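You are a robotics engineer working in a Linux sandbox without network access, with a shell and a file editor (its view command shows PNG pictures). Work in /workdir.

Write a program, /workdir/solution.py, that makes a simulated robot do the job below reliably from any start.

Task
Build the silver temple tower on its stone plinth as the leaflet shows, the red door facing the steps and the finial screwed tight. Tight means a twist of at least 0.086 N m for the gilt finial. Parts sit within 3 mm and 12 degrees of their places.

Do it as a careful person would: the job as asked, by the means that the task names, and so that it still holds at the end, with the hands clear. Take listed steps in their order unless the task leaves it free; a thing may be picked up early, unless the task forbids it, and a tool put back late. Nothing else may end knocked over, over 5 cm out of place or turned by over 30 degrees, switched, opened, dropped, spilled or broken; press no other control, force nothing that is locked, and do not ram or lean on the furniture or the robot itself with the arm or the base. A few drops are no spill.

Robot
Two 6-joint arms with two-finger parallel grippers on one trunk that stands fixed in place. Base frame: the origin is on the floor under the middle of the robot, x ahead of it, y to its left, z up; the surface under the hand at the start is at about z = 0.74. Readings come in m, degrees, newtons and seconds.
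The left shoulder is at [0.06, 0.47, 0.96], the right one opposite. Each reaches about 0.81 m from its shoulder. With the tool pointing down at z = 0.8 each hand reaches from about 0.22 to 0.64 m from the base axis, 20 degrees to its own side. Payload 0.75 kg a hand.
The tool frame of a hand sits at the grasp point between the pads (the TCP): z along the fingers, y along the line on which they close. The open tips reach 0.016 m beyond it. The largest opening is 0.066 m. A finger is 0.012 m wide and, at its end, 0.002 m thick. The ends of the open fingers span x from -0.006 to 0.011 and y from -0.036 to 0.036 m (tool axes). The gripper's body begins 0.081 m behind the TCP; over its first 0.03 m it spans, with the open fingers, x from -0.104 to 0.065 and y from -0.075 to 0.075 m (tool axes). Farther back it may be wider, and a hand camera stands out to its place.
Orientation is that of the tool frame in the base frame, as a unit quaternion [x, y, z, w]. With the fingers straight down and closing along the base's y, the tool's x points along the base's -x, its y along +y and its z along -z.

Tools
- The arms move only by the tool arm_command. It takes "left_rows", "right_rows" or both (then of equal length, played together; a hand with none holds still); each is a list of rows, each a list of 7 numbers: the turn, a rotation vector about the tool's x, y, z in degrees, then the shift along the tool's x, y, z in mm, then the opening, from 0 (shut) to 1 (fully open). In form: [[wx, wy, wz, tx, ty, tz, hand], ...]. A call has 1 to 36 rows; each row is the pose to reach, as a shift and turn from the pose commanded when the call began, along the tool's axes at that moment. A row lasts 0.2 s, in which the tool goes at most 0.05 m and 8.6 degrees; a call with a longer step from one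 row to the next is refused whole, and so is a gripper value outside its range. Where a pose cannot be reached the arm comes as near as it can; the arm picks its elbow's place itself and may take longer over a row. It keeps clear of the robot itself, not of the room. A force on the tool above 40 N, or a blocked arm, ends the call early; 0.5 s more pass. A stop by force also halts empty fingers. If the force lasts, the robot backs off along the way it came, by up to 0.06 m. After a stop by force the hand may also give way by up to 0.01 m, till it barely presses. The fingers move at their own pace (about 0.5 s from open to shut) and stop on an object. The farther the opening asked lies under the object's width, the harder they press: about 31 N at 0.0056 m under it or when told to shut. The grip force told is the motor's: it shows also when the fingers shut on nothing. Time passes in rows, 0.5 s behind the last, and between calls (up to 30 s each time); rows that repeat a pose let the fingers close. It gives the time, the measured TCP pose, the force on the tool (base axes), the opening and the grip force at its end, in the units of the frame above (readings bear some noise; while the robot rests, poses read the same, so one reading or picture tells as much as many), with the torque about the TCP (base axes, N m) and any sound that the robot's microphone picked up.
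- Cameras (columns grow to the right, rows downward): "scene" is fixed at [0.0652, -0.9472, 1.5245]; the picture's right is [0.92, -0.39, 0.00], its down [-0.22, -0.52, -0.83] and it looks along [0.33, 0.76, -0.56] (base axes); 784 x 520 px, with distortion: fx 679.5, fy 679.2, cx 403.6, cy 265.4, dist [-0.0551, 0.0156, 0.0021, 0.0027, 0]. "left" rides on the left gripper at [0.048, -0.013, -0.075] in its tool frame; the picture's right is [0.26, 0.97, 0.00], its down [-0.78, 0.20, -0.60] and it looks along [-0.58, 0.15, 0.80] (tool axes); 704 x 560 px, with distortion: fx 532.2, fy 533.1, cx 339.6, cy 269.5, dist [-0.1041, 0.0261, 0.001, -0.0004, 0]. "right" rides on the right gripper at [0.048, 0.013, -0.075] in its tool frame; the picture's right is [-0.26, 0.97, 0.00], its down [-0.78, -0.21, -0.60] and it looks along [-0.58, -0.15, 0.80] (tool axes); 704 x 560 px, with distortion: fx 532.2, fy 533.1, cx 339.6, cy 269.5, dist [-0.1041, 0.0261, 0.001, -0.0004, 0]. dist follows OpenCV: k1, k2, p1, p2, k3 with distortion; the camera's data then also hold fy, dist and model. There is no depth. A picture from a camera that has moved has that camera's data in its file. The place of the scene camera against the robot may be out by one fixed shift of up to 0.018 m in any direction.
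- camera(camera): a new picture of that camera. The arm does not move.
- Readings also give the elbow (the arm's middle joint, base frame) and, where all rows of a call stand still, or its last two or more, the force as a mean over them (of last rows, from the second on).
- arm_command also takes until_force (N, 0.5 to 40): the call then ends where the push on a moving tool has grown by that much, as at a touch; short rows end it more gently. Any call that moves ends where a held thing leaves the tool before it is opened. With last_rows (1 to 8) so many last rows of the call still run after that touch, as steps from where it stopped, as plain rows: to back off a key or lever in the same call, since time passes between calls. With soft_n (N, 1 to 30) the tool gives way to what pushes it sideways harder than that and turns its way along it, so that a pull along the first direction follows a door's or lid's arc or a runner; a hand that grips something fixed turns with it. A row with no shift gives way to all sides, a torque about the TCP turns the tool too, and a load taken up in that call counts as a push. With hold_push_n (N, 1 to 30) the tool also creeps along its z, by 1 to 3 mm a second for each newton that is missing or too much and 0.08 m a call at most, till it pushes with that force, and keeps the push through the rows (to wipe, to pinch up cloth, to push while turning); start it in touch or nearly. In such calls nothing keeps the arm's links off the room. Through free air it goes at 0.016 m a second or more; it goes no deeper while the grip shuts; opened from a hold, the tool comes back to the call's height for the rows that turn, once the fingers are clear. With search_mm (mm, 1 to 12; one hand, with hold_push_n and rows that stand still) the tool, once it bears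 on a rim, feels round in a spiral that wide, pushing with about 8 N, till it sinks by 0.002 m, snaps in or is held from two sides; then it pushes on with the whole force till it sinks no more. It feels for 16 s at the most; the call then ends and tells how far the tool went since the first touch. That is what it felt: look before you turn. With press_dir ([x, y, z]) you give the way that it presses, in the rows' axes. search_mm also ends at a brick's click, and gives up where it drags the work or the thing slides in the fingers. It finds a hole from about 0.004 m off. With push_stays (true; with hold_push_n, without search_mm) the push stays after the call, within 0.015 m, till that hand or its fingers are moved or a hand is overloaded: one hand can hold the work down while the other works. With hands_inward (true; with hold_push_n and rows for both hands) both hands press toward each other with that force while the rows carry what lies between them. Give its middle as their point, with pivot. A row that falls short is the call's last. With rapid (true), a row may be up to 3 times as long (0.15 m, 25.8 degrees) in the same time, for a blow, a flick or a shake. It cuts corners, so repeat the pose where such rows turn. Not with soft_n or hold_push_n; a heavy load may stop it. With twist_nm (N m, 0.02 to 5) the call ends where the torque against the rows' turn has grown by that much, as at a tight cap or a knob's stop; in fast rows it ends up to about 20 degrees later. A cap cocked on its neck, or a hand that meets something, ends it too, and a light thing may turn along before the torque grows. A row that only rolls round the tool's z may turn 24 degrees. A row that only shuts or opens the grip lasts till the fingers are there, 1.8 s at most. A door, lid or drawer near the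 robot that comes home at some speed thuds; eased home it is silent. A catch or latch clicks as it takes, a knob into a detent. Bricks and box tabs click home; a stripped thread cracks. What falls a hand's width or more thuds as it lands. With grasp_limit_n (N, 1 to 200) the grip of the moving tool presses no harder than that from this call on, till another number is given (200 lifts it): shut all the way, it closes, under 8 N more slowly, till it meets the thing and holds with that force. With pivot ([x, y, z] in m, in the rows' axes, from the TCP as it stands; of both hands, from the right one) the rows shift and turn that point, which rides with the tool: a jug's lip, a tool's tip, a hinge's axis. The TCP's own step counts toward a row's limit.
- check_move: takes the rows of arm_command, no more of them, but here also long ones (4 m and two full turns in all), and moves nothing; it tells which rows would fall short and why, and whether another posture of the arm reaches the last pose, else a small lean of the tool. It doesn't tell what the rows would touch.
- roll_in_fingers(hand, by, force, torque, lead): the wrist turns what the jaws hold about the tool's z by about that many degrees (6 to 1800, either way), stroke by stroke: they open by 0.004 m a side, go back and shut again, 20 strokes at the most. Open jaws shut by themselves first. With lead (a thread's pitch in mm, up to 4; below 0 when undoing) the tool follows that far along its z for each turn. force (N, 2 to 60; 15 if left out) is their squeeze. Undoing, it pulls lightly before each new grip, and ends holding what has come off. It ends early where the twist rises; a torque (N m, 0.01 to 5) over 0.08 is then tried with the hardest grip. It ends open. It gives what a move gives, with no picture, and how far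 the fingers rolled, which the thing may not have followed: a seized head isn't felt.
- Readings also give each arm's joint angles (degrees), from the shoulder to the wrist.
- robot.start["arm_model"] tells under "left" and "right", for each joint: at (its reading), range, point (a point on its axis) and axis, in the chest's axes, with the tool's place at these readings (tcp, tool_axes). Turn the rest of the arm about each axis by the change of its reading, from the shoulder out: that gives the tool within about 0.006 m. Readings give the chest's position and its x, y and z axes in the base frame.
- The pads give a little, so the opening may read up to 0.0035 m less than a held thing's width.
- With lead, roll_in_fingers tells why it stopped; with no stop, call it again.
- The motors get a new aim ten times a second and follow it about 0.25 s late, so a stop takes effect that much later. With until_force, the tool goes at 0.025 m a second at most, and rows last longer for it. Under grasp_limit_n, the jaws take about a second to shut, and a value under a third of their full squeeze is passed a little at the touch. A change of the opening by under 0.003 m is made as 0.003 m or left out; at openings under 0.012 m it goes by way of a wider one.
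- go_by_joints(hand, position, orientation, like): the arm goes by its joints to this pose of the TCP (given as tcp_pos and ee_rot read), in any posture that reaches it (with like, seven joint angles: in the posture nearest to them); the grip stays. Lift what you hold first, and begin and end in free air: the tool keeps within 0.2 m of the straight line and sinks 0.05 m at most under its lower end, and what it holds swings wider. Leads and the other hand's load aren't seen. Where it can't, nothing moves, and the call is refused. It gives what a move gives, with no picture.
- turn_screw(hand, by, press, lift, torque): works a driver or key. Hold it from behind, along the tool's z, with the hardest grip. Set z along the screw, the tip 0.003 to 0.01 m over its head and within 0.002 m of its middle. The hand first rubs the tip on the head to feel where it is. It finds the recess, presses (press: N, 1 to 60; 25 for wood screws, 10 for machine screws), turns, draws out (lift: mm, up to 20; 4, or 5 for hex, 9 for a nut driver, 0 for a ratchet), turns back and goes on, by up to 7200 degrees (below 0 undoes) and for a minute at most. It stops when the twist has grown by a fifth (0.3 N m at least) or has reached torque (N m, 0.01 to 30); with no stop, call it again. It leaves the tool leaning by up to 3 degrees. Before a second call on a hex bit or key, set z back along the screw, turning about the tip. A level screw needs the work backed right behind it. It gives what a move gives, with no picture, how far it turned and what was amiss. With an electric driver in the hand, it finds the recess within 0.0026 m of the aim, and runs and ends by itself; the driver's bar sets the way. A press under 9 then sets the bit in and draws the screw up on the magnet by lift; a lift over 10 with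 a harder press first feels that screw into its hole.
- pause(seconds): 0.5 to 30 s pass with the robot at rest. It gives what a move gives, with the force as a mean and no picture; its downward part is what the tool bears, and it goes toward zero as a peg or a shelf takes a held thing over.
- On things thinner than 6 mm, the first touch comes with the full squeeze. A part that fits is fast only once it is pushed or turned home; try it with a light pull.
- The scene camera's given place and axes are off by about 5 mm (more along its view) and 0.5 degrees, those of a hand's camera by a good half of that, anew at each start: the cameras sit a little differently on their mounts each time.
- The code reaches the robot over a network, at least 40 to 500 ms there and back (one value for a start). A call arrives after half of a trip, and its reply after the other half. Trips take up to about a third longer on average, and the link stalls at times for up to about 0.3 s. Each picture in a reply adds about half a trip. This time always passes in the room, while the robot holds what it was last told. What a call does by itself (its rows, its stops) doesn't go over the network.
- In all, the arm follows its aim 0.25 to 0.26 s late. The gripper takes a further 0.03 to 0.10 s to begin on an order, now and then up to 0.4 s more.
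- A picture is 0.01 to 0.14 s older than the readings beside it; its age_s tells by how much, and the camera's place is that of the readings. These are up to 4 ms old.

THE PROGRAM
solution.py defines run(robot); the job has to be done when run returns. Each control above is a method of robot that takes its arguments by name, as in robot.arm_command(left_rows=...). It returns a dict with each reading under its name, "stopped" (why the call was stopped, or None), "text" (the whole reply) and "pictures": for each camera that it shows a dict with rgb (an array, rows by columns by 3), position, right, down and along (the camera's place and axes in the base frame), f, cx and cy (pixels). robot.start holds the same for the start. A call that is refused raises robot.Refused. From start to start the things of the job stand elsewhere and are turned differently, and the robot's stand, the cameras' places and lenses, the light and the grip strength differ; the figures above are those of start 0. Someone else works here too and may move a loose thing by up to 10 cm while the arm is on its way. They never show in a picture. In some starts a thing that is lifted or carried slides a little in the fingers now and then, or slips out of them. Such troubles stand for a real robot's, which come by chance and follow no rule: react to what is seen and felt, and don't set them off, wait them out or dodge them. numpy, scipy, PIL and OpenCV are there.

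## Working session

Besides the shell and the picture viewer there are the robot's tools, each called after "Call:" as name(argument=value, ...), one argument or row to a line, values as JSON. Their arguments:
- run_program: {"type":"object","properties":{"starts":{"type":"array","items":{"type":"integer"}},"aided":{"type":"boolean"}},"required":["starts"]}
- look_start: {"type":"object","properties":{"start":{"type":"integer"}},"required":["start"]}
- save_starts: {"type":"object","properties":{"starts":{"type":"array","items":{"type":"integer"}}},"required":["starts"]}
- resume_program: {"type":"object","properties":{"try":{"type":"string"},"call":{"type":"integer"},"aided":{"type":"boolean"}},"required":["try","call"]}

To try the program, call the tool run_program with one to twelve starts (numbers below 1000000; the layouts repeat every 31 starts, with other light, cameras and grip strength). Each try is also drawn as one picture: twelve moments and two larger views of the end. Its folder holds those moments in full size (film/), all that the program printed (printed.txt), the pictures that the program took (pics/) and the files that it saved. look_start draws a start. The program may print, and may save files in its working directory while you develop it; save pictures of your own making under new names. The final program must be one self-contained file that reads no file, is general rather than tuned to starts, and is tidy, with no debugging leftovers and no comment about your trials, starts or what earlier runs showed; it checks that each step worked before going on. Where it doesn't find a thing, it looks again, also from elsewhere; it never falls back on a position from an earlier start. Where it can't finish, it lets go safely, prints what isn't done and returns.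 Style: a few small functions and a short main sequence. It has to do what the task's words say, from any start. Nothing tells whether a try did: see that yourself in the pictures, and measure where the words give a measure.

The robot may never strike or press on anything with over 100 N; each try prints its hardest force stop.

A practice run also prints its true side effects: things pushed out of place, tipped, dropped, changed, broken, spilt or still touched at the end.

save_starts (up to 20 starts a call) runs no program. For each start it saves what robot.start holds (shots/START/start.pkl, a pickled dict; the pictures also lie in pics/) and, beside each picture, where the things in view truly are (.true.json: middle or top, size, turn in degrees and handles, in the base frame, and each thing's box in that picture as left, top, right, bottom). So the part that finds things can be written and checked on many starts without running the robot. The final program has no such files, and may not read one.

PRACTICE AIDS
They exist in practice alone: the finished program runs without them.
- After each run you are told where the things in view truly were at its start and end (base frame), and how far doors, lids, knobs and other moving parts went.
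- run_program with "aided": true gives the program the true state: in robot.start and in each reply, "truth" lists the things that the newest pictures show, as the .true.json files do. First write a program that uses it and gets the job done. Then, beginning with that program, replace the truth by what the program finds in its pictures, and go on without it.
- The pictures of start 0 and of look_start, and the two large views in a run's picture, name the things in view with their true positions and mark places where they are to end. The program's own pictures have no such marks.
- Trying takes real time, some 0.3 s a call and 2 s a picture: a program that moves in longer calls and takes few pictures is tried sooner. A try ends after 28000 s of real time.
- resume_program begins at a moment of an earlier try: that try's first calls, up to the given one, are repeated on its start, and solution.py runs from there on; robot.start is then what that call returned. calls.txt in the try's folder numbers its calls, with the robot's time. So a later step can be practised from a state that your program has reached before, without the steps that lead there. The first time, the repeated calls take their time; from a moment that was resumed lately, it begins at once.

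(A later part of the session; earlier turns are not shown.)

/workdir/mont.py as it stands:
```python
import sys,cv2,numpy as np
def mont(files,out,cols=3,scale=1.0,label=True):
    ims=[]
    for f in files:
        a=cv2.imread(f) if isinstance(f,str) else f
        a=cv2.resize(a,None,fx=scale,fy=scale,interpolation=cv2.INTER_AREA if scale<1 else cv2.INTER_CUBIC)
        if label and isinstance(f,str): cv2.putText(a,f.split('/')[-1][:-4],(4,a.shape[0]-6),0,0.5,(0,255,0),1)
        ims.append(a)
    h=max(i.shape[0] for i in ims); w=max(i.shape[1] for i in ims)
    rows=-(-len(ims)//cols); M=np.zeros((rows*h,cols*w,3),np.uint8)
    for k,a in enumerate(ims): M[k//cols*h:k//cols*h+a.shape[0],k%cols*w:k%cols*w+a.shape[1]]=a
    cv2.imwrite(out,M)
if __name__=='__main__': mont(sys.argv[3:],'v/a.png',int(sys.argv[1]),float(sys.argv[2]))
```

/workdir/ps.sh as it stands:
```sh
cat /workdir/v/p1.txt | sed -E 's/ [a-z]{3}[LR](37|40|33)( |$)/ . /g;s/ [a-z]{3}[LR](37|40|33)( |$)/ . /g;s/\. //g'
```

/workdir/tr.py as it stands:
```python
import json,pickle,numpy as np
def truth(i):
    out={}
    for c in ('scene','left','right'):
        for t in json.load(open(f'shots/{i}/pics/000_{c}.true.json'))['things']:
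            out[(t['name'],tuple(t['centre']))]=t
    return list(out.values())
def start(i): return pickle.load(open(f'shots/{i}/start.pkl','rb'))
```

Call:
run_program(
  starts=[125,126,127,128,129,130,131,132,133,134,135,136],
  aided=true,
)

```text
start 125: the program ran to its end; ended at 1969 s after 1040 calls; force stops 0; side effects: none; picture: runs/025_start125/film.png
truly, at the start (base frame, m): stone plinth middle [0.425, 0.028, 0.851], turned 125.0 degrees; silver terrace middle [0.483, -0.129, 0.747], turned 88.0 degrees; silver shrine room middle [0.574, 0.275, 0.755], turned 109.0 degrees; widest silver roof middle [0.408, 0.282, 0.748], turned -134.0 degrees; gilt spacer middle [0.263, 0.38, 0.745], turned -157.0 degrees; wide silver roof middle [0.34, -0.183, 0.748], turned -103.0 degrees; gilt spacer middle [0.588, 0.101, 0.745], turned -156.0 degrees; medium silver roof middle [0.48, 0.181, 0.748], turned 11.0 degrees; gilt spacer middle [0.306, 0.14, 0.745], turned 43.0 degrees; narrow silver roof middle [0.262, -0.16, 0.748], turned 177.0 degrees; gilt spacer middle [0.263, -0.013, 0.745], turned -26.0 degrees; narrowest silver roof middle [0.549, 0.176, 0.748], turned 97.0 degrees; silver crown block middle [0.314, 0.191, 0.745], turned 137.0 degrees; gilt finial middle [0.502, 0.272, 0.749], turned 53.0 degrees; small brass gear middle [0.357, 0.545, 0.752], turned -90.0 degrees; knurled steel nut middle [0.272, 0.54, 0.753], turned -90.0 degrees
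truly, at the end (base frame, m): stone plinth middle [0.399, 0.052, 0.851], turned 119.0 degrees; silver terrace middle [0.392, 0.048, 0.775], turned 29.0 degrees; widest silver roof middle [0.391, 0.047, 0.82], turned -150.0 degrees; wide silver roof middle [0.391, 0.048, 0.848], turned 119.0 degrees; medium silver roof middle [0.391, 0.048, 0.876], turned 118.0 degrees; narrow silver roof middle [0.391, 0.048, 0.904], turned 25.0 degrees; narrowest silver roof middle [0.391, 0.048, 0.932], turned 112.0 degrees; silver crown block middle [0.391, 0.048, 0.946], turned -75.0 degrees; gilt finial middle [0.391, 0.048, 0.969], turned 94.0 degrees; tan polish stick middle [0.259, -0.448, 0.767], turned -86.0 degrees; blue polish stick middle [0.259, -0.384, 0.767], turned -93.0 degrees; green polish stick middle [0.259, -0.512, 0.767], turned -79.0 degrees; knurled steel nut middle [0.272, 0.54, 0.753], turned -90.0 degrees; black bristle mop middle [0.325, -0.445, 0.748], turned -90.0 degrees; red polish stick middle [0.259, -0.32, 0.767], turned -100.0 degrees; purple rouge mop middle [0.325, -0.515, 0.748], turned -90.0 degrees
188 Trying again, as the shrine room is not to be seen on the tower.
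283 Trying again, as the spacer is not where it should be.
516 Trying again, as no clear way for the left arm.
1039 The tower is built and the finial is tight.

start 126: the program ran to its end; ended at 2047 s after 988 calls; force stops 0; side effects: none; picture: runs/025_start126/film.png
truly, at the start (base frame, m): stone plinth middle [0.329, 0.027, 0.851], turned -97.0 degrees; silver terrace middle [0.482, 0.073, 0.747], turned 65.0 degrees; silver shrine room middle [0.343, 0.159, 0.755], turned 60.0 degrees; widest silver roof middle [0.24, 0.266, 0.748], turned -88.0 degrees; wide silver roof middle [0.497, -0.055, 0.748], turned -20.0 degrees; gilt spacer middle [0.549, 0.079, 0.745], turned -80.0 degrees; medium silver roof middle [0.463, 0.205, 0.748], turned -34.0 degrees; gilt spacer middle [0.407, -0.17, 0.745], turned 123.0 degrees; narrow silver roof middle [0.392, -0.245, 0.748], turned 141.0 degrees; gilt spacer middle [0.185, 0.125, 0.745], turned 93.0 degrees; narrowest silver roof middle [0.209, 0.005, 0.748], turned 47.0 degrees; silver crown block middle [0.249, -0.265, 0.745], turned -25.0 degrees; gilt finial middle [0.235, -0.079, 0.749], turned 178.0 degrees; yellow calico mop middle [0.275, -0.355, 0.748], turned -90.0 degrees; duster middle [0.416, -0.46, 0.758], its own corners [[0.501, -0.404, 0.744], [0.488, -0.482, 0.766], [0.324, -0.513, 0.744], [0.369, -0.382, 0.741]], 26% lying open; red polish stick middle [0.209, -0.37, 0.767], turned -100.0 degrees
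truly, at the end (base frame, m): stone plinth middle [0.338, 0.023, 0.851], turned -97.0 degrees; silver terrace middle [0.347, 0.021, 0.775], turned 83.0 degrees; widest silver roof middle [0.347, 0.022, 0.82], turned -6.0 degrees; gilt spacer middle [0.346, 0.022, 0.918], turned -6.0 degrees; wide silver roof middle [0.347, 0.022, 0.848], turned -96.0 degrees; medium silver roof middle [0.346, 0.022, 0.876], turned -6.0 degrees; narrow silver roof middle [0.347, 0.022, 0.904], turned -6.0 degrees; narrowest silver roof middle [0.209, 0.005, 0.748], turned 47.0 degrees; silver crown block middle [0.249, -0.265, 0.745], turned -25.0 degrees; gilt finial middle [0.235, -0.079, 0.749], turned 178.0 degrees; blue polish stick middle [0.209, -0.434, 0.767], turned -93.0 degrees; tan polish stick middle [0.209, -0.498, 0.767], turned -86.0 degrees; red polish stick middle [0.209, -0.37, 0.767], turned -100.0 degrees; white finishing mop middle [0.275, -0.425, 0.748], turned -90.0 degrees; small brass gear middle [0.307, 0.495, 0.752], turned -90.0 degrees; steel roller middle [0.41, 0.525, 0.765], turned -2.0 degrees
104 Trying again, as the shrine room is not where it should be.
242 Trying again, as the shrine room is not to be seen on the tower.
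670 Trying again, as the narrowest roof cannot be taken where it is.
719 Trying again, as the narrowest roof cannot be taken where it is.
771 Trying again, as the narrowest roof cannot be taken where it is.
823 Trying again, as the narrowest roof cannot be taken where it is.
875 Trying again, as the narrowest roof cannot be taken where it is.
927 Trying again, as the narrowest roof cannot be taken where it is.
979 Trying again, as the narrowest roof cannot be taken where it is.
987 Not done: the narrowest roof is not on the tower, the crown block is not on the tower, the finial is not on the tower, the finial is not tight.

start 127: the program ran to its end; ended at 1410 s after 851 calls; force stops 0; side effects: none; picture: runs/025_start127/film.png
truly, at the start (base frame, m): stone plinth middle [0.502, -0.097, 0.851], turned 13.0 degrees; silver terrace middle [0.464, -0.265, 0.747], turned 123.0 degrees; silver shrine room middle [0.479, 0.105, 0.755], turned 30.0 degrees; widest silver roof middle [0.334, 0.132, 0.748], turned -88.0 degrees; gilt spacer middle [0.308, -0.054, 0.745], turned -89.0 degrees; wide silver roof middle [0.353, -0.329, 0.748], turned 121.0 degrees; gilt spacer middle [0.252, -0.022, 0.745], turned -122.0 degrees; medium silver roof middle [0.372, -0.176, 0.748], turned -124.0 degrees; gilt spacer middle [0.444, -0.385, 0.745], turned 165.0 degrees; narrow silver roof middle [0.257, -0.313, 0.748], turned 4.0 degrees; gilt spacer middle [0.397, 0.027, 0.745], turned -66.0 degrees; narrowest silver roof middle [0.313, -0.422, 0.748], turned -22.0 degrees; silver crown block middle [0.263, 0.035, 0.745], turned -36.0 degrees; gilt finial middle [0.257, 0.122, 0.749], turned -134.0 degrees; leaflet middle [0.688, -0.14, 0.873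], turned -89.0 degrees; knurled steel nut middle [0.272, 0.34, 0.753], turned -90.0 degrees
truly, at the end (base frame, m): stone plinth middle [0.457, -0.127, 0.851], turned 21.0 degrees; silver terrace middle [0.454, -0.119, 0.775], turned 110.0 degrees; widest silver roof middle [0.454, -0.119, 0.82], turned -69.0 degrees; wide silver roof middle [0.454, -0.119, 0.848], turned 110.0 degrees; medium silver roof middle [0.454, -0.119, 0.876], turned -70.0 degrees; narrow silver roof middle [0.454, -0.119, 0.904], turned 20.0 degrees; narrowest silver roof middle [0.454, -0.119, 0.932], turned -71.0 degrees; silver crown block middle [0.454, -0.119, 0.946], turned -75.0 degrees; gilt finial middle [0.454, -0.119, 0.969], turned 173.0 degrees; red polish stick middle [0.259, -0.52, 0.767], turned -100.0 degrees; knurled steel nut middle [0.272, 0.45, 0.753], turned -90.0 degrees; knurled steel nut middle [0.272, 0.395, 0.753], turned -90.0 degrees; knurled steel nut middle [0.272, 0.505, 0.753], turned -90.0 degrees; large gear with handle middle [0.362, 0.53, 0.766], turned -15.0 degrees; small brass gear middle [0.357, 0.42, 0.752], turned -90.0 degrees; yellow calico mop middle [0.325, -0.505, 0.748], turned -90.0 degrees
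850 The tower is built and the finial is tight.

start 128: the program ran to its end; ended at 2659 s after 1261 calls; force stops 2, the hardest at 40 N; side effects: none; picture: runs/025_start128/film.png
truly, at the start (base frame, m): stone plinth middle [0.509, -0.042, 0.851], turned 93.0 degrees; silver terrace middle [0.575, -0.211, 0.747], turned -134.0 degrees; silver shrine room middle [0.382, 0.107, 0.755], turned 148.0 degrees; widest silver roof middle [0.472, 0.183, 0.748], turned 150.0 degrees; gilt spacer middle [0.453, 0.108, 0.745], turned 88.0 degrees; wide silver roof middle [0.371, -0.217, 0.748], turned 11.0 degrees; gilt spacer middle [0.419, 0.29, 0.745], turned -6.0 degrees; medium silver roof middle [0.345, 0.221, 0.748], turned -157.0 degrees; gilt spacer middle [0.315, -0.313, 0.745], turned 131.0 degrees; narrow silver roof middle [0.378, -0.306, 0.748], turned 21.0 degrees; gilt spacer middle [0.562, 0.245, 0.745], turned 34.0 degrees; narrowest silver roof middle [0.487, -0.271, 0.748], turned 31.0 degrees; silver crown block middle [0.246, -0.229, 0.745], turned -162.0 degrees; gilt finial middle [0.274, 0.078, 0.749], turned 63.0 degrees; red polish stick middle [0.259, -0.42, 0.767], turned -100.0 degrees; yellow calico mop middle [0.325, -0.405, 0.748], turned -90.0 degrees
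truly, at the end (base frame, m): stone plinth middle [0.445, -0.101, 0.851], turned 93.0 degrees; silver terrace middle [0.437, -0.101, 0.775], turned -87.0 degrees; silver shrine room middle [0.436, -0.102, 0.797], turned 93.0 degrees; widest silver roof middle [0.436, -0.102, 0.82], turned -87.0 degrees; gilt spacer middle [0.436, -0.101, 0.834], turned 3.0 degrees; wide silver roof middle [0.436, -0.101, 0.848], turned 93.0 degrees; gilt spacer middle [0.436, -0.101, 0.918], turned 93.0 degrees; medium silver roof middle [0.436, -0.101, 0.876], turned 3.0 degrees; gilt spacer middle [0.436, -0.101, 0.862], turned -87.0 degrees; narrow silver roof middle [0.436, -0.101, 0.904], turned -177.0 degrees; gilt spacer middle [0.436, -0.101, 0.89], turned -87.0 degrees; narrowest silver roof middle [0.436, -0.102, 0.932], turned -87.0 degrees; silver crown block middle [0.278, -0.222, 0.745], turned -175.0 degrees; gilt finial middle [0.274, 0.078, 0.749], turned 63.0 degrees; knurled steel nut middle [0.272, 0.44, 0.753], turned -90.0 degrees; knurled steel nut middle [0.272, 0.495, 0.753], turned -90.0 degrees
189 Trying again, as the rod cannot be seen past the part.
266 Trying again, as the rod cannot be seen past the part.
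336 Trying again, as the rod cannot be seen past the part.
411 Trying again, as the rod cannot be seen past the part.
488   [call 488 arm_command stopped: stopped in row 16 (left hand): the held thing left the tool; the commanded pose is now the measured one]
488 Trying again, as stopped in row 16 (left hand): the held thing left the tool; the commanded pose is now the measured one.
580 Trying again, as the rod cannot be seen past the part.
654 Trying again, as the rod cannot be seen past the part.
727 Trying again, as the rod cannot be seen past the part.
872   [call 872 arm_command stopped: stopped in row 4 (left hand): the force on the tool passed its limit at 40 N (the readings are from after the stop); the commanded pose is now the measured one]
1170   [call 1170 arm_command stopped: stopped in row 4 (left hand): the force on the tool passed its limit at 40 N (the readings are from after the stop); the commanded pose is now the measured one]
1252 Trying again, as the crown block is not between the pads, which are 0 mm apart.
1260 Not done: the crown block is not on the tower, the finial is not on the tower, the finial is not tight.

start 129: the program ran to its end; ended at 2152 s after 1133 calls; force stops 7, the hardest at 40 N; side effects: tw finial is still touched; picture: runs/025_start129/film.png
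truly, at the start (base frame, m): stone plinth middle [0.465, 0.051, 0.851], turned -176.0 degrees; silver terrace middle [0.609, -0.027, 0.747], turned 24.0 degrees; silver shrine room middle [0.617, 0.064, 0.755], turned -10.0 degrees; widest silver roof middle [0.622, 0.285, 0.748], turned 132.0 degrees; gilt spacer middle [0.467, -0.062, 0.745], turned 18.0 degrees; wide silver roof middle [0.537, -0.224, 0.748], turned 97.0 degrees; gilt spacer middle [0.357, 0.222, 0.745], turned -123.0 degrees; medium silver roof middle [0.295, -0.03, 0.748], turned -138.0 degrees; gilt spacer middle [0.552, -0.162, 0.745], turned 17.0 degrees; narrow silver roof middle [0.643, -0.192, 0.748], turned -128.0 degrees; gilt spacer middle [0.416, 0.257, 0.745], turned -155.0 degrees; narrowest silver roof middle [0.358, -0.152, 0.748], turned -163.0 degrees; silver crown block middle [0.444, -0.169, 0.745], turned -100.0 degrees; gilt finial middle [0.43, -0.257, 0.749], turned -53.0 degrees; small brass gear middle [0.407, 0.445, 0.752], turned -90.0 degrees; steel roller middle [0.51, 0.475, 0.765], turned -2.0 degrees
truly, at the end (base frame, m): stone plinth middle [0.407, 0.077, 0.851], turned -176.0 degrees; silver terrace middle [0.409, 0.069, 0.775], turned 95.0 degrees; silver shrine room middle [0.408, 0.069, 0.797], turned -176.0 degrees; widest silver roof middle [0.408, 0.068, 0.82], turned 4.0 degrees; wide silver roof middle [0.408, 0.069, 0.848], turned 94.0 degrees; medium silver roof middle [0.408, 0.069, 0.876], turned -176.0 degrees; gilt spacer middle [0.408, 0.069, 0.918], turned 4.0 degrees; narrow silver roof middle [0.408, 0.069, 0.904], turned -86.0 degrees; narrowest silver roof middle [0.408, 0.068, 0.932], turned -86.0 degrees; silver crown block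 middle [0.408, 0.068, 0.945], turned -85.0 degrees; gilt finial middle [0.023, 0.109, 0.146], turned -17.0 degrees; red polish stick middle [0.309, -0.42, 0.767], turned -100.0 degrees; blue polish stick middle [0.309, -0.484, 0.767], turned -93.0 degrees; knurled steel nut middle [0.322, 0.44, 0.753], turned -90.0 degrees; tan polish stick middle [0.309, -0.548, 0.767], turned -86.0 degrees; knurled steel nut middle [0.322, 0.495, 0.753], turned -90.0 degrees
85   [call 85 arm_command stopped: stopped in row 3 (right hand): the force on the tool passed its limit at 40 N (the readings are from after the stop); the commanded pose is now the measured one]
87   [call 87 arm_command stopped: stopped in row 10 (right hand): the force on the tool passed its limit at 40 N (the readings are from after the stop); the commanded pose is now the measured one]
89   [call 89 arm_command stopped: stopped in row 13 (right hand): the force on the tool passed its limit at 40 N (the readings are from after the stop); the commanded pose is now the measured one]
89 Trying again, as stopped in row 13 (right hand): the force on the tool passed its limit at 40 N (the readings are from after the stop); the commanded pose is now the measured one.
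200 Trying again, as the terrace sticks on the rod.
595   [call 595 arm_command stopped: stopped in row 3 (right hand): the force on the tool passed its limit at 40 N (the readings are from after the stop); the commanded pose is now the measured one]
597   [call 597 arm_command stopped: stopped in row 9 (right hand): the force on the tool passed its limit at 40 N (the readings are from after the stop); the commanded pose is now the measured one]
646   [call 646 arm_command stopped: stopped in row 6 (right hand): the force on the tool passed its limit at 40 N (the readings are from after the stop); the commanded pose is now the measured one]
688   [call 688 arm_command stopped: stopped in row 3 (right hand): the force on the tool passed its limit at 40 N (the readings are from after the stop); the commanded pose is now the measured one]
813 Trying again, as the finial is not to be seen on the tower.
864 Trying again, as the finial is not to be seen.
916 Trying again, as the finial is not to be seen.
968 Trying again, as the finial is not to be seen.
1020 Trying again, as the finial is not to be seen.
1072 Trying again, as the finial is not to be seen.
1124 Trying again, as the finial is not to be seen.
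1132 Not done: the finial is not on the tower, the finial is not tight.

start 130: the program ran to its end; ended at 1552 s after 923 calls; force stops 0; side effects: none; picture: runs/025_start130/film.png
truly, at the start (base frame, m): stone plinth middle [0.402, 0.05, 0.851], turned 172.0 degrees; silver terrace middle [0.586, -0.19, 0.747], turned -178.0 degrees; silver shrine room middle [0.526, 0.097, 0.755], turned 150.0 degrees; widest silver roof middle [0.473, 0.187, 0.748], turned 177.0 degrees; gilt spacer middle [0.534, 0.149, 0.745], turned -22.0 degrees; wide silver roof middle [0.218, 0.067, 0.748], turned -82.0 degrees; gilt spacer middle [0.359, 0.149, 0.745], turned -112.0 degrees; medium silver roof middle [0.487, 0.414, 0.748], turned 96.0 degrees; gilt spacer middle [0.474, -0.071, 0.745], turned 9.0 degrees; narrow silver roof middle [0.455, -0.155, 0.748], turned -40.0 degrees; gilt spacer middle [0.492, -0.007, 0.745], turned 169.0 degrees; narrowest silver roof middle [0.212, -0.184, 0.748], turned 169.0 degrees; silver crown block middle [0.303, 0.095, 0.745], turned 4.0 degrees; gilt finial middle [0.332, -0.055, 0.749], turned 147.0 degrees; yellow calico mop middle [0.275, -0.305, 0.748], turned -90.0 degrees; red polish stick middle [0.209, -0.32, 0.767], turned -100.0 degrees
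truly, at the end (base frame, m): stone plinth middle [0.392, 0.063, 0.851], turned 171.0 degrees; silver terrace middle [0.39, 0.055, 0.775], turned -99.0 degrees; widest silver roof middle [0.39, 0.055, 0.82], turned -99.0 degrees; wide silver roof middle [0.39, 0.054, 0.848], turned 81.0 degrees; medium silver roof middle [0.39, 0.054, 0.876], turned -99.0 degrees; narrow silver roof middle [0.39, 0.054, 0.904], turned -100.0 degrees; narrowest silver roof middle [0.39, 0.054, 0.932], turned 78.0 degrees; silver crown block middle [0.39, 0.054, 0.946], turned -14.0 degrees; gilt finial middle [0.39, 0.054, 0.969], turned 88.0 degrees; tan polish stick middle [0.209, -0.448, 0.767], turned -86.0 degrees; blue polish stick middle [0.209, -0.384, 0.767], turned -93.0 degrees; green polish stick middle [0.209, -0.512, 0.767], turned -79.0 degrees; black bristle mop middle [0.275, -0.445, 0.748], turned -90.0 degrees; purple rouge mop middle [0.275, -0.515, 0.748], turned -90.0 degrees; knurled steel nut middle [0.222, 0.54, 0.753], turned -90.0 degrees; white finishing mop middle [0.275, -0.375, 0.748], turned -90.0 degrees
922 The tower is built and the finial is tight.

start 131: the program ran to its end; ended at 1710 s after 773 calls; force stops 0; side effects: none; picture: runs/025_start131/film.png
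truly, at the start (base frame, m): stone plinth middle [0.476, -0.097, 0.851], turned -1.0 degrees; silver terrace middle [0.513, 0.071, 0.747], turned -72.0 degrees; silver shrine room middle [0.543, 0.21, 0.755], turned -45.0 degrees; widest silver roof middle [0.384, 0.312, 0.748], turned -118.0 degrees; gilt spacer middle [0.378, 0.037, 0.745], turned 119.0 degrees; wide silver roof middle [0.341, -0.181, 0.748], turned 97.0 degrees; gilt spacer middle [0.329, 0.152, 0.745], turned 124.0 degrees; medium silver roof middle [0.615, 0.003, 0.748], turned 162.0 degrees; gilt spacer middle [0.354, 0.095, 0.745], turned -2.0 degrees; narrow silver roof middle [0.593, -0.149, 0.748], turned -71.0 degrees; gilt spacer middle [0.437, 0.102, 0.745], turned -31.0 degrees; narrowest silver roof middle [0.429, 0.016, 0.748], turned 116.0 degrees; silver crown block middle [0.3, -0.103, 0.745], turned -139.0 degrees; gilt finial middle [0.391, 0.156, 0.749], turned 171.0 degrees; yellow calico mop middle [0.375, -0.355, 0.748], turned -90.0 degrees; red polish stick middle [0.309, -0.37, 0.767], turned -100.0 degrees
truly, at the end (base frame, m): stone plinth middle [0.453, -0.12, 0.851], turned -1.0 degrees; silver terrace middle [0.453, -0.111, 0.775], turned -91.0 degrees; silver shrine room middle [0.454, -0.111, 0.797], turned -1.0 degrees; widest silver roof middle [0.454, -0.111, 0.82], turned -91.0 degrees; gilt spacer middle [0.453, -0.111, 0.834], turned 90.0 degrees; wide silver roof middle [0.347, -0.007, 0.749], turned 146.0 degrees; gilt spacer middle [0.329, 0.152, 0.745], turned 124.0 degrees; medium silver roof middle [0.615, 0.003, 0.748], turned 162.0 degrees; gilt spacer middle [0.354, 0.095, 0.745], turned -2.0 degrees; narrow silver roof middle [0.593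, -0.149, 0.748], turned -71.0 degrees; gilt spacer middle [0.437, 0.102, 0.745], turned -31.0 degrees; narrowest silver roof middle [0.429, 0.016, 0.748], turned 116.0 degrees; silver crown block middle [0.3, -0.103, 0.745], turned -139.0 degrees; gilt finial middle [0.391, 0.156, 0.749], turned 171.0 degrees; blue polish stick middle [0.309, -0.434, 0.767], turned -93.0 degrees; tan polish stick middle [0.309, -0.498, 0.767], turned -86.0 degrees
347   [call 347 arm_command stopped: stopped in row 16 (right hand): the held thing left the tool; the commanded pose is now the measured one]
347 Trying again, as stopped in row 16 (right hand): the held thing left the tool; the commanded pose is now the measured one.
400 Trying again, as the wide roof is not to be seen.
452 Trying again, as the wide roof is not to be seen.
504 Trying again, as the wide roof is not to be seen.
556 Trying again, as the wide roof is not to be seen.
608 Trying again, as the wide roof is not to be seen.
660 Trying again, as the wide roof is not to be seen.
712 Trying again, as the wide roof is not to be seen.
764 Trying again, as the wide roof is not to be seen.
772 Not done: the wide roof is not on the tower, the spacer is not on the tower, the medium roof is not on the tower, the spacer is not on the tower, the narrow roof is not on the tower, the spacer is not on the tower, the narrowest roof is not on the tower, the crown block is not on the tower, the finial is not on the tower, the finial is not tight.

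start 132: the program ran to its end; ended at 1705 s after 903 calls; force stops 0; side effects: none; picture: runs/025_start132/film.png
truly, at the start (base frame, m): stone plinth middle [0.369, -0.037, 0.851], turned 161.0 degrees; silver terrace middle [0.432, -0.308, 0.747], turned -22.0 degrees; silver shrine room middle [0.643, 0.099, 0.755], turned 77.0 degrees; widest silver roof middle [0.494, 0.11, 0.748], turned -5.0 degrees; gilt spacer middle [0.297, 0.156, 0.745], turned 61.0 degrees; wide silver roof middle [0.511, -0.119, 0.748], turned -47.0 degrees; gilt spacer middle [0.32, 0.088, 0.745], turned 90.0 degrees; medium silver roof middle [0.488, -0.032, 0.748], turned -3.0 degrees; gilt spacer middle [0.652, -0.101, 0.745], turned -165.0 degrees; narrow silver roof middle [0.297, -0.248, 0.748], turned 26.0 degrees; gilt spacer middle [0.59, 0.175, 0.745], turned 25.0 degrees; narrowest silver roof middle [0.609, -0.33, 0.748], turned 122.0 degrees; silver crown block middle [0.629, -0.163, 0.745], turned -94.0 degrees; gilt finial middle [0.361, 0.176, 0.749], turned 161.0 degrees; red polish stick middle [0.309, -0.47, 0.767], turned -100.0 degrees; yellow calico mop middle [0.375, -0.455, 0.748], turned -90.0 degrees
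truly, at the end (base frame, m): stone plinth middle [0.37, -0.036, 0.851], turned 160.0 degrees; silver terrace middle [0.367, -0.044, 0.775], turned 160.0 degrees; widest silver roof middle [0.367, -0.044, 0.82], turned 70.0 degrees; wide silver roof middle [0.367, -0.044, 0.848], turned 70.0 degrees; medium silver roof middle [0.367, -0.044, 0.876], turned -110.0 degrees; narrow silver roof middle [0.367, -0.044, 0.904], turned -111.0 degrees; narrowest silver roof middle [0.367, -0.044, 0.932], turned -113.0 degrees; silver crown block middle [0.367, -0.044, 0.946], turned -23.0 degrees; gilt finial middle [0.367, -0.044, 0.969], turned -30.0 degrees; red polish stick middle [0.309, -0.47, 0.767], turned -100.0 degrees; blue polish stick middle [0.309, -0.534, 0.767], turned -93.0 degrees; yellow calico mop middle [0.375, -0.455, 0.748], turned -90.0 degrees; tan polish stick middle [0.309, -0.598, 0.767], turned -86.0 degrees; white finishing mop middle [0.375, -0.525, 0.748], turned -90.0 degrees; small brass gear middle [0.407, 0.395, 0.752], turned -90.0 degrees; black bristle mop middle [0.375, -0.595, 0.748], turned -90.0 degrees
902 The tower is built and the finial is tight.

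start 133: the program ran to its end; ended at 2276 s after 1300 calls; force stops 0; side effects: none; picture: runs/025_start133/film.png
truly, at the start (base frame, m): stone plinth middle [0.352, 0.172, 0.851], turned 75.0 degrees; silver terrace middle [0.439, 0.043, 0.747], turned -99.0 degrees; silver shrine room middle [0.467, 0.198, 0.755], turned 5.0 degrees; widest silver roof middle [0.291, 0.3, 0.748], turned 28.0 degrees; gilt spacer middle [0.463, 0.123, 0.745], turned 157.0 degrees; wide silver roof middle [0.204, -0.114, 0.748], turned -4.0 degrees; gilt spacer middle [0.52, 0.03, 0.745], turned -87.0 degrees; medium silver roof middle [0.219, 0.084, 0.748], turned -6.0 degrees; gilt spacer middle [0.492, -0.089, 0.745], turned -125.0 degrees; narrow silver roof middle [0.257, -0.223, 0.748], turned -70.0 degrees; gilt spacer middle [0.296, 0.001, 0.745], turned 93.0 degrees; narrowest silver roof middle [0.371, -0.001, 0.748], turned 160.0 degrees; silver crown block middle [0.33, -0.083, 0.745], turned 104.0 degrees; gilt finial middle [0.217, 0.019, 0.749], turned 107.0 degrees; yellow calico mop middle [0.275, -0.355, 0.748], turned -90.0 degrees; leaflet middle [0.712, -0.055, 0.873], turned -85.0 degrees
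truly, at the end (base frame, m): stone plinth middle [0.354, 0.171, 0.851], turned 75.0 degrees; silver terrace middle [0.345, 0.174, 0.775], turned -105.0 degrees; silver shrine room middle [0.344, 0.174, 0.797], turned 75.0 degrees; widest silver roof middle [0.345, 0.174, 0.82], turned 75.0 degrees; wide silver roof middle [0.345, 0.174, 0.848], turned -15.0 degrees; gilt spacer middle [0.345, 0.174, 0.89], turned -17.0 degrees; medium silver roof middle [0.345, 0.174, 0.876], turned 74.0 degrees; gilt spacer middle [0.345, 0.174, 0.918], turned -109.0 degrees; narrow silver roof middle [0.345, 0.174, 0.904], turned -17.0 degrees; narrowest silver roof middle [0.345, 0.174, 0.932], turned 160.0 degrees; silver crown block middle [0.345, 0.174, 0.946], turned 156.0 degrees; gilt finial middle [0.345, 0.174, 0.969], turned -123.0 degrees; small brass gear middle [0.307, 0.495, 0.752], turned -90.0 degrees; steel roller middle [0.41, 0.525, 0.765], turned -2.0 degrees; knurled steel nut middle [0.222, 0.49, 0.753], turned -90.0 degrees; duster middle [0.416, -0.461, 0.758], its own corners [[0.501, -0.404, 0.744], [0.488, -0.482, 0.766], [0.324, -0.513, 0.744], [0.369, -0.382, 0.741]], 26% lying open
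148 Trying again, as the shrine room is not to be seen on the tower.
199 Trying again, as the shrine room is not to be seen.
251 Trying again, as the shrine room is not to be seen.
500 Trying again, as the rod is not where it should be.
922 Trying again, as the finial is not between the pads, which are 0 mm apart.
990 Trying again, as the finial is not between the pads, which are 0 mm apart.
1299 The tower is built and the finial is tight.

start 134: the program ran to its end; ended at 1900 s after 1029 calls; force stops 0; side effects: none; picture: runs/025_start134/film.png
truly, at the start (base frame, m): stone plinth middle [0.383, -0.073, 0.851], turned -179.0 degrees; silver terrace middle [0.544, -0.237, 0.747], turned -128.0 degrees; silver shrine room middle [0.25, 0.016, 0.755], turned -153.0 degrees; widest silver roof middle [0.583, 0.046, 0.748], turned 133.0 degrees; gilt spacer middle [0.346, 0.139, 0.745], turned 31.0 degrees; wide silver roof middle [0.242, -0.247, 0.748], turned 30.0 degrees; gilt spacer middle [0.482, 0.011, 0.745], turned 81.0 degrees; medium silver roof middle [0.518, 0.315, 0.748], turned 68.0 degrees; gilt spacer middle [0.393, -0.197, 0.745], turned 54.0 degrees; narrow silver roof middle [0.322, -0.203, 0.748], turned -142.0 degrees; gilt spacer middle [0.389, 0.294, 0.745], turned -140.0 degrees; narrowest silver roof middle [0.549, 0.123, 0.748], turned 73.0 degrees; silver crown block middle [0.29, 0.189, 0.745], turned -45.0 degrees; gilt finial middle [0.607, -0.105, 0.749], turned -35.0 degrees; yellow calico mop middle [0.325, -0.405, 0.748], turned -90.0 degrees; red polish stick middle [0.259, -0.42, 0.767], turned -100.0 degrees
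truly, at the end (base frame, m): stone plinth middle [0.368, -0.059, 0.851], turned -177.0 degrees; silver terrace middle [0.368, -0.067, 0.775], turned -177.0 degrees; widest silver roof middle [0.368, -0.068, 0.82], turned 93.0 degrees; wide silver roof middle [0.368, -0.068, 0.848], turned -177.0 degrees; medium silver roof middle [0.369, -0.068, 0.876], turned -87.0 degrees; narrow silver roof middle [0.368, -0.068, 0.904], turned 93.0 degrees; gilt spacer middle [0.368, -0.068, 0.918], turned 93.0 degrees; narrowest silver roof middle [0.369, -0.068, 0.932], turned 3.0 degrees; silver crown block middle [0.369, -0.068, 0.945], turned 92.0 degrees; gilt finial middle [0.607, -0.105, 0.749], turned -35.0 degrees; red polish stick middle [0.259, -0.42, 0.767], turned -100.0 degrees; blue polish stick middle [0.259, -0.484, 0.767], turned -93.0 degrees; knurled steel nut middle [0.272, 0.44, 0.753], turned -90.0 degrees; tan polish stick middle [0.259, -0.548, 0.767], turned -86.0 degrees; knurled steel nut middle [0.272, 0.495, 0.753], turned -90.0 degrees; white finishing mop middle [0.325, -0.475, 0.748], turned -90.0 degrees
352 Trying again, as the medium roof is not where it should be.
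659 Trying again, as the finial cannot be taken where it is.
708 Trying again, as the finial cannot be taken where it is.
760 Trying again, as the finial cannot be taken where it is.
812 Trying again, as the finial cannot be taken where it is.
864 Trying again, as the finial cannot be taken where it is.
916 Trying again, as the finial cannot be taken where it is.
968 Trying again, as the finial cannot be taken where it is.
1020 Trying again, as the finial cannot be taken where it is.
1028 Not done: the finial is not on the tower, the finial is not tight.

start 135: the program ran to its end; ended at 1995 s after 965 calls; force stops 0; side effects: none; picture: runs/025_start135/film.png
truly, at the start (base frame, m): stone plinth middle [0.591, 0.051, 0.851], turned 82.0 degrees; silver terrace middle [0.529, -0.114, 0.747], turned 64.0 degrees; silver shrine room middle [0.445, 0.06, 0.755], turned -61.0 degrees; widest silver roof middle [0.596, 0.276, 0.748], turned -36.0 degrees; gilt spacer middle [0.484, 0.354, 0.745], turned -155.0 degrees; wide silver roof middle [0.47, 0.221, 0.748], turned -42.0 degrees; gilt spacer middle [0.558, 0.417, 0.745], turned 146.0 degrees; medium silver roof middle [0.352, -0.025, 0.748], turned -86.0 degrees; gilt spacer middle [0.389, 0.111, 0.745], turned -134.0 degrees; narrow silver roof middle [0.451, -0.07, 0.748], turned 72.0 degrees; gilt spacer middle [0.337, 0.315, 0.745], turned -151.0 degrees; narrowest silver roof middle [0.466, 0.129, 0.748], turned 8.0 degrees; silver crown block middle [0.382, -0.14, 0.745], turned -52.0 degrees; gilt finial middle [0.416, 0.304, 0.749], turned -90.0 degrees; red polish stick middle [0.309, -0.32, 0.767], turned -100.0 degrees; yellow calico mop middle [0.375, -0.305,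 0.748], turned -90.0 degrees
truly, at the end (base frame, m): stone plinth middle [0.514, 0.175, 0.851], turned 79.0 degrees; silver terrace middle [0.506, 0.176, 0.775], turned 79.0 degrees; widest silver roof middle [0.505, 0.176, 0.82], turned -101.0 degrees; wide silver roof middle [0.505, 0.176, 0.848], turned 169.0 degrees; medium silver roof middle [0.505, 0.177, 0.876], turned -11.0 degrees; narrow silver roof middle [0.505, 0.177, 0.904], turned 78.0 degrees; narrowest silver roof middle [0.505, 0.176, 0.932], turned -104.0 degrees; silver crown block middle [0.505, 0.177, 0.946], turned -14.0 degrees; gilt finial middle [0.505, 0.176, 0.969], turned -176.0 degrees; knurled steel nut middle [0.322, 0.54, 0.753], turned -90.0 degrees; red polish stick middle [0.309, -0.32, 0.767], turned -100.0 degrees; white finishing mop middle [0.375, -0.375, 0.748], turned -90.0 degrees; knurled steel nut middle [0.322, 0.595, 0.753], turned -90.0 degrees; small brass gear middle [0.407, 0.545, 0.752], turned -90.0 degrees; yellow calico mop middle [0.375, -0.305, 0.748], turned -90.0 degrees; knurled steel nut middle [0.322, 0.65, 0.753], turned -90.0 degrees
467 Trying again, as the spacer is not between the pads, which are 0 mm apart.
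964 The tower is built and the finial is tight.

start 136: the program ran to its end; ended at 1508 s after 834 calls; force stops 0; side effects: none; picture: runs/025_start136/film.png
truly, at the start (base frame, m): stone plinth middle [0.472, 0.078, 0.851], turned -84.0 degrees; silver terrace middle [0.444, -0.08, 0.747], turned 29.0 degrees; silver shrine room middle [0.597, 0.244, 0.755], turned -152.0 degrees; widest silver roof middle [0.296, 0.441, 0.748], turned 99.0 degrees; gilt spacer middle [0.518, 0.197, 0.745], turned 175.0 degrees; wide silver roof middle [0.316, -0.145, 0.748], turned -128.0 degrees; gilt spacer middle [0.5, 0.272, 0.745], turned -166.0 degrees; medium silver roof middle [0.406, 0.195, 0.748], turned -137.0 degrees; gilt spacer middle [0.35, 0.0, 0.745], turned 66.0 degrees; narrow silver roof middle [0.293, 0.071, 0.748], turned 6.0 degrees; gilt spacer middle [0.32, 0.37, 0.745], turned -180.0 degrees; narrowest silver roof middle [0.251, 0.187, 0.748], turned 162.0 degrees; silver crown block middle [0.342, -0.065, 0.745], turned 171.0 degrees; gilt finial middle [0.349, 0.314, 0.749], turned 2.0 degrees; red polish stick middle [0.259, -0.27, 0.767], turned -100.0 degrees; steel roller middle [0.46, 0.625, 0.765], turned -2.0 degrees
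truly, at the end (base frame, m): stone plinth middle [0.43, 0.094, 0.851], turned -84.0 degrees; silver terrace middle [0.439, 0.095, 0.775], turned 6.0 degrees; widest silver roof middle [0.439, 0.096, 0.82], turned 6.0 degrees; wide silver roof middle [0.439, 0.096, 0.848], turned -84.0 degrees; medium silver roof middle [0.439, 0.096, 0.876], turned -85.0 degrees; narrow silver roof middle [0.438, 0.095, 0.904], turned -85.0 degrees; narrowest silver roof middle [0.438, 0.095, 0.932], turned -179.0 degrees; silver crown block middle [0.438, 0.095, 0.946], turned -180.0 degrees; gilt finial middle [0.439, 0.095, 0.969], turned 60.0 degrees; green polish stick middle [0.259, -0.462, 0.767], turned -79.0 degrees; tan polish stick middle [0.259, -0.398, 0.767], turned -86.0 degrees; purple rouge mop middle [0.325, -0.465, 0.748], turned -90.0 degrees; blue polish stick middle [0.259, -0.334, 0.767], turned -93.0 degrees; black bristle mop middle [0.325, -0.395, 0.748], turned -90.0 degrees; knurled steel nut middle [0.272, 0.59, 0.753], turned -90.0 degrees; white finishing mop middle [0.325, -0.325, 0.748], turned -90.0 degrees
833 The tower is built and the finial is tight.
```

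```bash
cd /workdir; bash ps.sh | cut -c1-220
grep -h -A1 -E "friction|tight" runs/025_start*/notes.txt | grep -E "friction|tight \[" | cut -c1-150
```

```text
1 9s relays 2 [[-0.04  0.02] r 0] spaL0* finL42* finL0
0 10s relays 3 [[-0.02  0.02] r 0] spaL15* finR15* finR46* finL0
3 8s relays 3 [[-0.04 -0.04] r 0] shrL15* finL15* finL42* finR0
4 7s relays 1 [[-0.06 -0.05] r 0] finL42* finR0
2 18s relays 3 [[0.01 0.02] l 0] shrL15* finR15* finR42* finL0
5 8s relays 2 [[-0.06  0.02] l 0] shrL40* finR46* finL0
6 10s relays 4 [[-0.01  0.01] l 1] spaL15* [[-0.01  0.01] l 0] widL15* spaL15* finL46* finL0
8 9s relays 3 shrL40* widR0* finL42* finR0
7 17s relays 11 [[-0.02 -0.02] r 0] terL15* shrL15* widL15* widR15* spaL15* medL48s-12* narR15* spaL15* narL15* croR15* finL42* finR0
9 10s relays 3 medL15* finR0* finR42* finL0
10 16s relays 2 [[-0.02  0.01] l 0] finR30s24* finR42* finR0
11 13s relays 6 [[-0.08  0.12] l 2] widL15* [[-0.08  0.12] l 1] narL15* [[-0.08  0.12] l 0] terR15* shrL15* finL15* finL42* finL0
12 9s relays 3 [[-0.05  0.01] l 0] widR15* croR15* finL42* finL0
13 14s relays 7 [[-0.01  0.01] l 0] terR15* spaL15* widR15* spaR15* narR15* croR40* finL42* finL0
14 10s relays 4 [[-0.02  0.05] l 0] shrL15* spaL40s12* narL0* finL42* finL0
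15 8s relays 3 spaL15* spaL48s-12* finL46* finL0
17 7s relays 2 spaR30s-24* finL42* finR0
16 15s relays 8 [[-0.08  0.11] l 1] narL15* [[-0.08  0.11] l 0] terR15* shrR15* medR15* spaR20* narR15* spaR15* finL42* finL0
18 82s relays 6 [[-0.04 -0.02] l 0] shrL15* widR0* narL15* croR20* finL15* finR42* finR0
19 84s relays 4 [[-0.04 -0.01] l 0] shrL15* spaL15* finL15* finL42* finR0
21 66s relays 2 [[-0.06 -0.06] l 0] narL48s-24* finL46* finR0
20 81s relays 6 terR15* narR15* narR15* croR15* finL30s-12* finL42* finL0
   diag [ 0.62 -0.02  0.75]  left:0 right:0
23 47s relays 0 FAIL Mishap('the spacer cannot be taken where it is')
   diag [0.66 0.19 0.75]  left:0 right:0
22 73s relays 2 [[-0.02  0.01] l 0] shrR15* spaL20* FAIL Mishap('the spacer cannot be taken where it is')
25 18s relays 9 [[-0.04  0.09] l 1] widL15* [[-0.04  0.09] l 0] terR15* shrL15* spaR30* narR15* spaR15* croR15* finL15* finL46* finL0
26 9s relays 2 [[-0.04  0.08] l 0] croR48s12* finL42* finL0
24 49s relays 5 [[-0.04  0.01] l 1] medL15* shrL15* spaL20* narL30s12* finL42* finL0
28 7s relays 2 widL20* finR42* finL0
27 12s relays 5 [[-0.14 -0.06] r 1] widR15* [[-0.14 -0.06] r 0] shrL20* spaR15* finR46* finR42* finR0
29 15s relays 8 [[-0.04 -0.08] r 0] shrL15* widL15* spaL15* widL40* medL15* spaL15* finL15* finR42* finR0
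30 15s relays 5 [[-0.06  0.02] l 1] narL15* [[-0.06  0.02] l 0] spaL30s-12* narL15* finR15* finR42* finL0
 886 friction 0.034
1031 tight [ 0.01  0.02 -0.01  0.03  0.07  0.07  0.07  0.16  0.1 ] 0.2296
 683 friction 0.006
 842 tight [0.05 0.05 0.04 0.04 0.04 0.1  0.13 0.13] 0.2272
 783 friction 0.046
 914 tight [ 0.   -0.01 -0.01  0.02  0.09  0.12  0.16] 0.2302
 758 friction 0.046
 894 tight [-0.01 -0.01 -0.04  0.02  0.01  0.06  0.11  0.15] 0.2286
1144 friction 0.039
1291 tight [0.04 0.08 0.09 0.16] 0.2301
 825 friction 0.034
 956 tight [ 0.    0.03 -0.02  0.04  0.06  0.09  0.16] 0.2282
 687 friction 0.03
 825 tight [-0.01  0.01  0.02  0.04  0.11  0.13  0.15] 0.2289
```

```bash
cd /workdir; cat lg.py show.py; cat off.py; grep -n -B8 -A6 "left the tool" runs/025_start131/notes.txt | cut -c1-200 | head -40; grep -n -B8 -A6 "left the tool" runs/025_start128/notes.txt | cut -c1-200 | head -40
```

```text
"""lg.py run from to : compact log"""
import sys,pickle,glob,numpy as np
np.set_printoptions(precision=4,suppress=True,linewidth=200)
L=pickle.load(open(glob.glob('runs/'+sys.argv[1])[0]+'/log.pkl','rb'))
side='left'
for l in L[1:]:
    if int(sys.argv[2])<=l[1]<=int(sys.argv[3]):
        kw,r=l[2],l[3]
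        side=kw.get('hand') or kw.get('camera') or ('left' if 'left_rows' in kw else 'right' if 'right_rows' in kw else side)
        if l[0]=='camera': print(l[1],'camera'); continue
        rows=kw.get(side+'_rows'); o={k:v for k,v in kw.items() if 'rows' not in k and k not in('hand','position','orientation','like')}
        print(l[1],l[0][:8],side[0],(len(rows),np.round(rows[-1],1).tolist()) if rows else '',o or '','t',r['time_s'],'p',r[side+'_tcp_pos'],'q',np.delete(r[side+'_joint angles'],2).tolist(),'F',r[side+'_force'],'T',r[side+'_wrist_torque'],'op',r[side+'_opening'],r[side+'_grasp_force'],r.get('heard') or '',(r['stopped'] or '')[:60],r.get('fingers rolled',''),r.get('strokes',''))
"""show.py scale cols run:call ... -> v/a.png (raw pictures by call number)"""
import sys,pickle,glob,cv2,numpy as np
sc,cols=float(sys.argv[1]),int(sys.argv[2]); ims=[]
for a in sys.argv[3:]:
    d,cs=a.split(':'); d=glob.glob('runs/'+d)[0]; L=pickle.load(open(d+'/log.pkl','rb')); names=sorted(glob.glob(d+'/pics/*_left.png')+glob.glob(d+'/pics/*_right.png'),key=lambda f:int(f.split('/')[-1].split('_')[0])); cams=[l[1] for l in L[1:] if l[0]=='camera']; names=names[len(names)-len(cams):]
    for c in cs.split(','):
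        k=max(i for i,x in enumerate(cams) if x<=int(c)); im=cv2.resize(cv2.imread(names[k]),None,fx=sc,fy=sc,interpolation=cv2.INTER_AREA); cv2.putText(im,d[5:]+':'+str(cams[k]),(4,16),0,.5,(0,255,0),1); ims.append(im)
ims+=[ims[0]*0]*(-len(ims)%cols); cv2.imwrite('v/a.png',np.vstack([np.hstack(ims[k:k+cols]) for k in range(0,len(ims),cols)]))
"""offline helpers: load the current source and replay logged pictures"""
import glob,pickle,sys,types,os,time
import numpy as np,cv2
sys.modules['sol']=sol=types.ModuleType('sol')
exec(compile(''.join(open(f).read() for f in sorted(glob.glob('/workdir/src/*.py'))),'sol','exec'),sol.__dict__)
sol.note=lambda *a: print('   ',*a)
from sol import *
from mont import mont
from tr import truth
np.set_printoptions(precision=4,suppress=True,linewidth=170)
class Fake: pass
def load(d):
    """arms, {call:View}, log"""
    L=pickle.load(open(d+'/log.pkl','rb')); r=Fake(); r.start=dict(L[0][1],pictures=L[0][2])
    arms={s:Arm(r,s) for s in('left','right')}; V={}; names=sorted(glob.glob(d+'/pics/*_left.png')+glob.glob(d+'/pics/*_right.png'))[2:]; k=0
    for l in L[1:]:
        if l[0]=='camera':
            s=l[2]['camera']; p=dict(l[4][s],rgb=cv2.imread(names[k])[...,::-1].copy()); V[l[1]]=View(arms[s],p); V[l[1]].truth=l[3].get('truth'); V[l[1]].file=names[k]; k+=1
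        elif l[0]=='note': pass
        else:
            for a in arms.values(): a.read(l[3])
    return list(arms.values()),V,L
def draw(v,items=(),crop=None,scale=1,mask=False):
    im=cv2.resize(np.ascontiguousarray(v.rgb[...,::-1]),None,fx=scale,fy=scale,interpolation=cv2.INTER_CUBIC)
    if mask:
        cv2.drawContours(im,cv2.findContours(cv2.resize(v.open,None,fx=scale,fy=scale).astype(np.uint8),cv2.RETR_LIST,cv2.CHAIN_APPROX_SIMPLE)[0],-1,(255,0,255),1)
    for sh,pose in items:
        E=sh.edges; rays=carry(inv(pose),[v.eye])-E[:,:3]; a,b=(rays*E[:,6:9]).sum(-1)>0,(rays*E[:,9:12]).sum(-1)>0; w=(a^b)+(a&b)*E[:,12]
        for u in (v.project(carry(pose,E[w>0,:3]))+.5)*scale-.5: cv2.circle(im,tuple((u*16).astype(int).tolist()),14,(0,255,0),-1,cv2.LINE_AA,4)
    if crop is not None:
        c=(v.project(np.array(crop[0]))+.5)*scale; im=cv2.getRectSubPix(im,(crop[1],crop[1]),tuple(map(float,c)))
    return im
import re
def surveyed(d):
    """Bench with cached calibration/things, and the 18 survey views"""
    arms,V,L=load(d); vs=list(V.values())[:18]; r=Fake(); r.start=dict(L[0][1],pictures=L[0][2]); B=Bench(r); B.arms=arms
    F,TH,P=pickle.load(open('/workdir/sv.pkl','rb'))[d]; K={k.name:k for k in TOWER}
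    for a,f in zip(arms,F): a.fault=f
    for v in vs: v.place()
    B.things=[Thing(K[n],p) for n,p in TH if n in K]; B.plinth=P; B.T=truth(int(re.search(r'start(\d+)',d)[1])%31)
    return B,vs
SV=['runs/010_start0','runs/014_start9']+sorted(glob.glob('runs/015_*'))
def full(d):
    """calibrated views of a tdbg run, and its states"""
    arms,V,L=load(d); S=pickle.load(open(d+'/states.pkl','rb')); last=S[max(S)]
    for a,s in zip(arms,last['arms']): a.fault=s['fault']
    for v in V.values(): v.place()
    return arms,V,L,S
88- 332 sink 0.116 [ 0.4  0.9 -2.9  0.2 -0.3  0.5]
89- 333 sink 0.088 [ 0.3  0.9  1.4  0.  -0.2  0.4]
90- 338 refit plinth [ 0.1  0.5  0.   0.   0.  -0.4] 0.81
91- 338 sits spacer [-0.5 -0.5 -0.5  0.   0.   2. ] 1.05
92- 338 MOVE wide roof right tilt 37 0 [ 0.346 -0.182  0.748] -> [ 0.458 -0.112  0.84 ]
93- 340 refit wide roof [0.3 0.  0.  0.  0.  0. ] 1.35
94- 343 at grasp [ 0.3 -0.2  0.  -0.1  0.  -0.1]
95- 346 held [ 0.5  2.   1.1 -1.   0.  -0. ] 0.76
96: 347   [call 347 arm_command stopped: stopped in row 16 (right hand): the held thing left the tool; the commanded pose is now the measured one]
97: 347 Trying again, as stopped in row 16 (right hand): the held thing left the tool; the commanded pose is now the measured one.
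98- 400 plinth [(array([-0.0074,  0.0092]), array([0.216, 0.48 ]), np.float64(-0.8)), (array([0.0102, 0.008 ]), array([ 0.448, -0.12 ]), np.float64(0.68)), (array([0.0033, 0.0049]), array([0.708, 0.10
99- 400 finial [(array([0.413 , 0.1517]), np.float64(2.58)), (array([0.4064, 0.1527]), np.float64(1.71)), (array([0.4109, 0.4934]), np.float64(1.32))]
100- 400 sits wide roof [-0.3 -0.1 -1.5  0.   0.  -0.9] -0.35
101- 400 found 8 of 9 plinth [ 0.458 -0.112] -1
102- 400 Trying again, as the wide roof is not to be seen.
103- 452 plinth [(array([-0.0172,  0.0148]), array([0.212, 0.48 ]), np.float64(-0.34)), (array([0.0101, 0.008 ]), array([ 0.448, -0.12 ]), np.float64(0.67)), (array([-0.0149, -0.0105]), array([ 0.212,
77- 411 Trying again, as the rod cannot be seen past the part.
78- 468 plinth [(array([ 0.0059, -0.    ]), array([ 0.432, -0.096]), np.float64(0.6)), (array([ 0.0062, -0.0086]), array([0.684, 0.124]), np.float64(-0.22)), (array([-0.0093, -0.0098]), array([ 0.172,
79- 468 finial [(array([0.2646, 0.0633]), np.float64(2.84)), (array([0.2679, 0.0687]), np.float64(1.95)), (array([0.3523, 0.4461]), np.float64(1.27))]
80- 468 found 11 of 11 plinth [ 0.438 -0.096] 94
81- 468 MOVE widest roof left tilt 40 0 [0.471 0.187 0.748] -> [ 0.438 -0.096  0.812]
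82- 473 refit widest roof [ 0.3 -0.3  0.   0.   0.   0.1] 1.18
83- 484 at grasp [-0.8  3.3 -2.7 -0.6 -0.4 -0.2]
84- 487 held [ 3.  -1.  -1.1 -0.  -1.4  0. ] 0.74
85: 488   [call 488 arm_command stopped: stopped in row 16 (left hand): the held thing left the tool; the commanded pose is now the measured one]
86: 488 Trying again, as stopped in row 16 (left hand): the held thing left the tool; the commanded pose is now the measured one.
87- 539 plinth [(array([ 0.0059, -0.    ]), array([ 0.432, -0.096]), np.float64(0.61)), (array([ 0.0055, -0.0087]), array([0.684, 0.124]), np.float64(-0.24)), (array([-0.0097, -0.0113]), array([ 0.172
88- 539 finial [(array([0.2646, 0.0633]), np.float64(2.88)), (array([0.2683, 0.0689]), np.float64(2.0)), (array([0.3523, 0.4463]), np.float64(1.36))]
89- 539 found 11 of 11 plinth [ 0.438 -0.096] 94
90- 539 MOVE widest roof left tilt 20 0 [0.492 0.046 0.748] -> [0.495 0.055 0.74 ]
91- 544 refit widest roof [-0.5 -0.4  0.   0.   0.  -0.2] 1.36
92- 556 at grasp [ 0.9 -0.1  0.7 -0.   0.1 -0.5]
```

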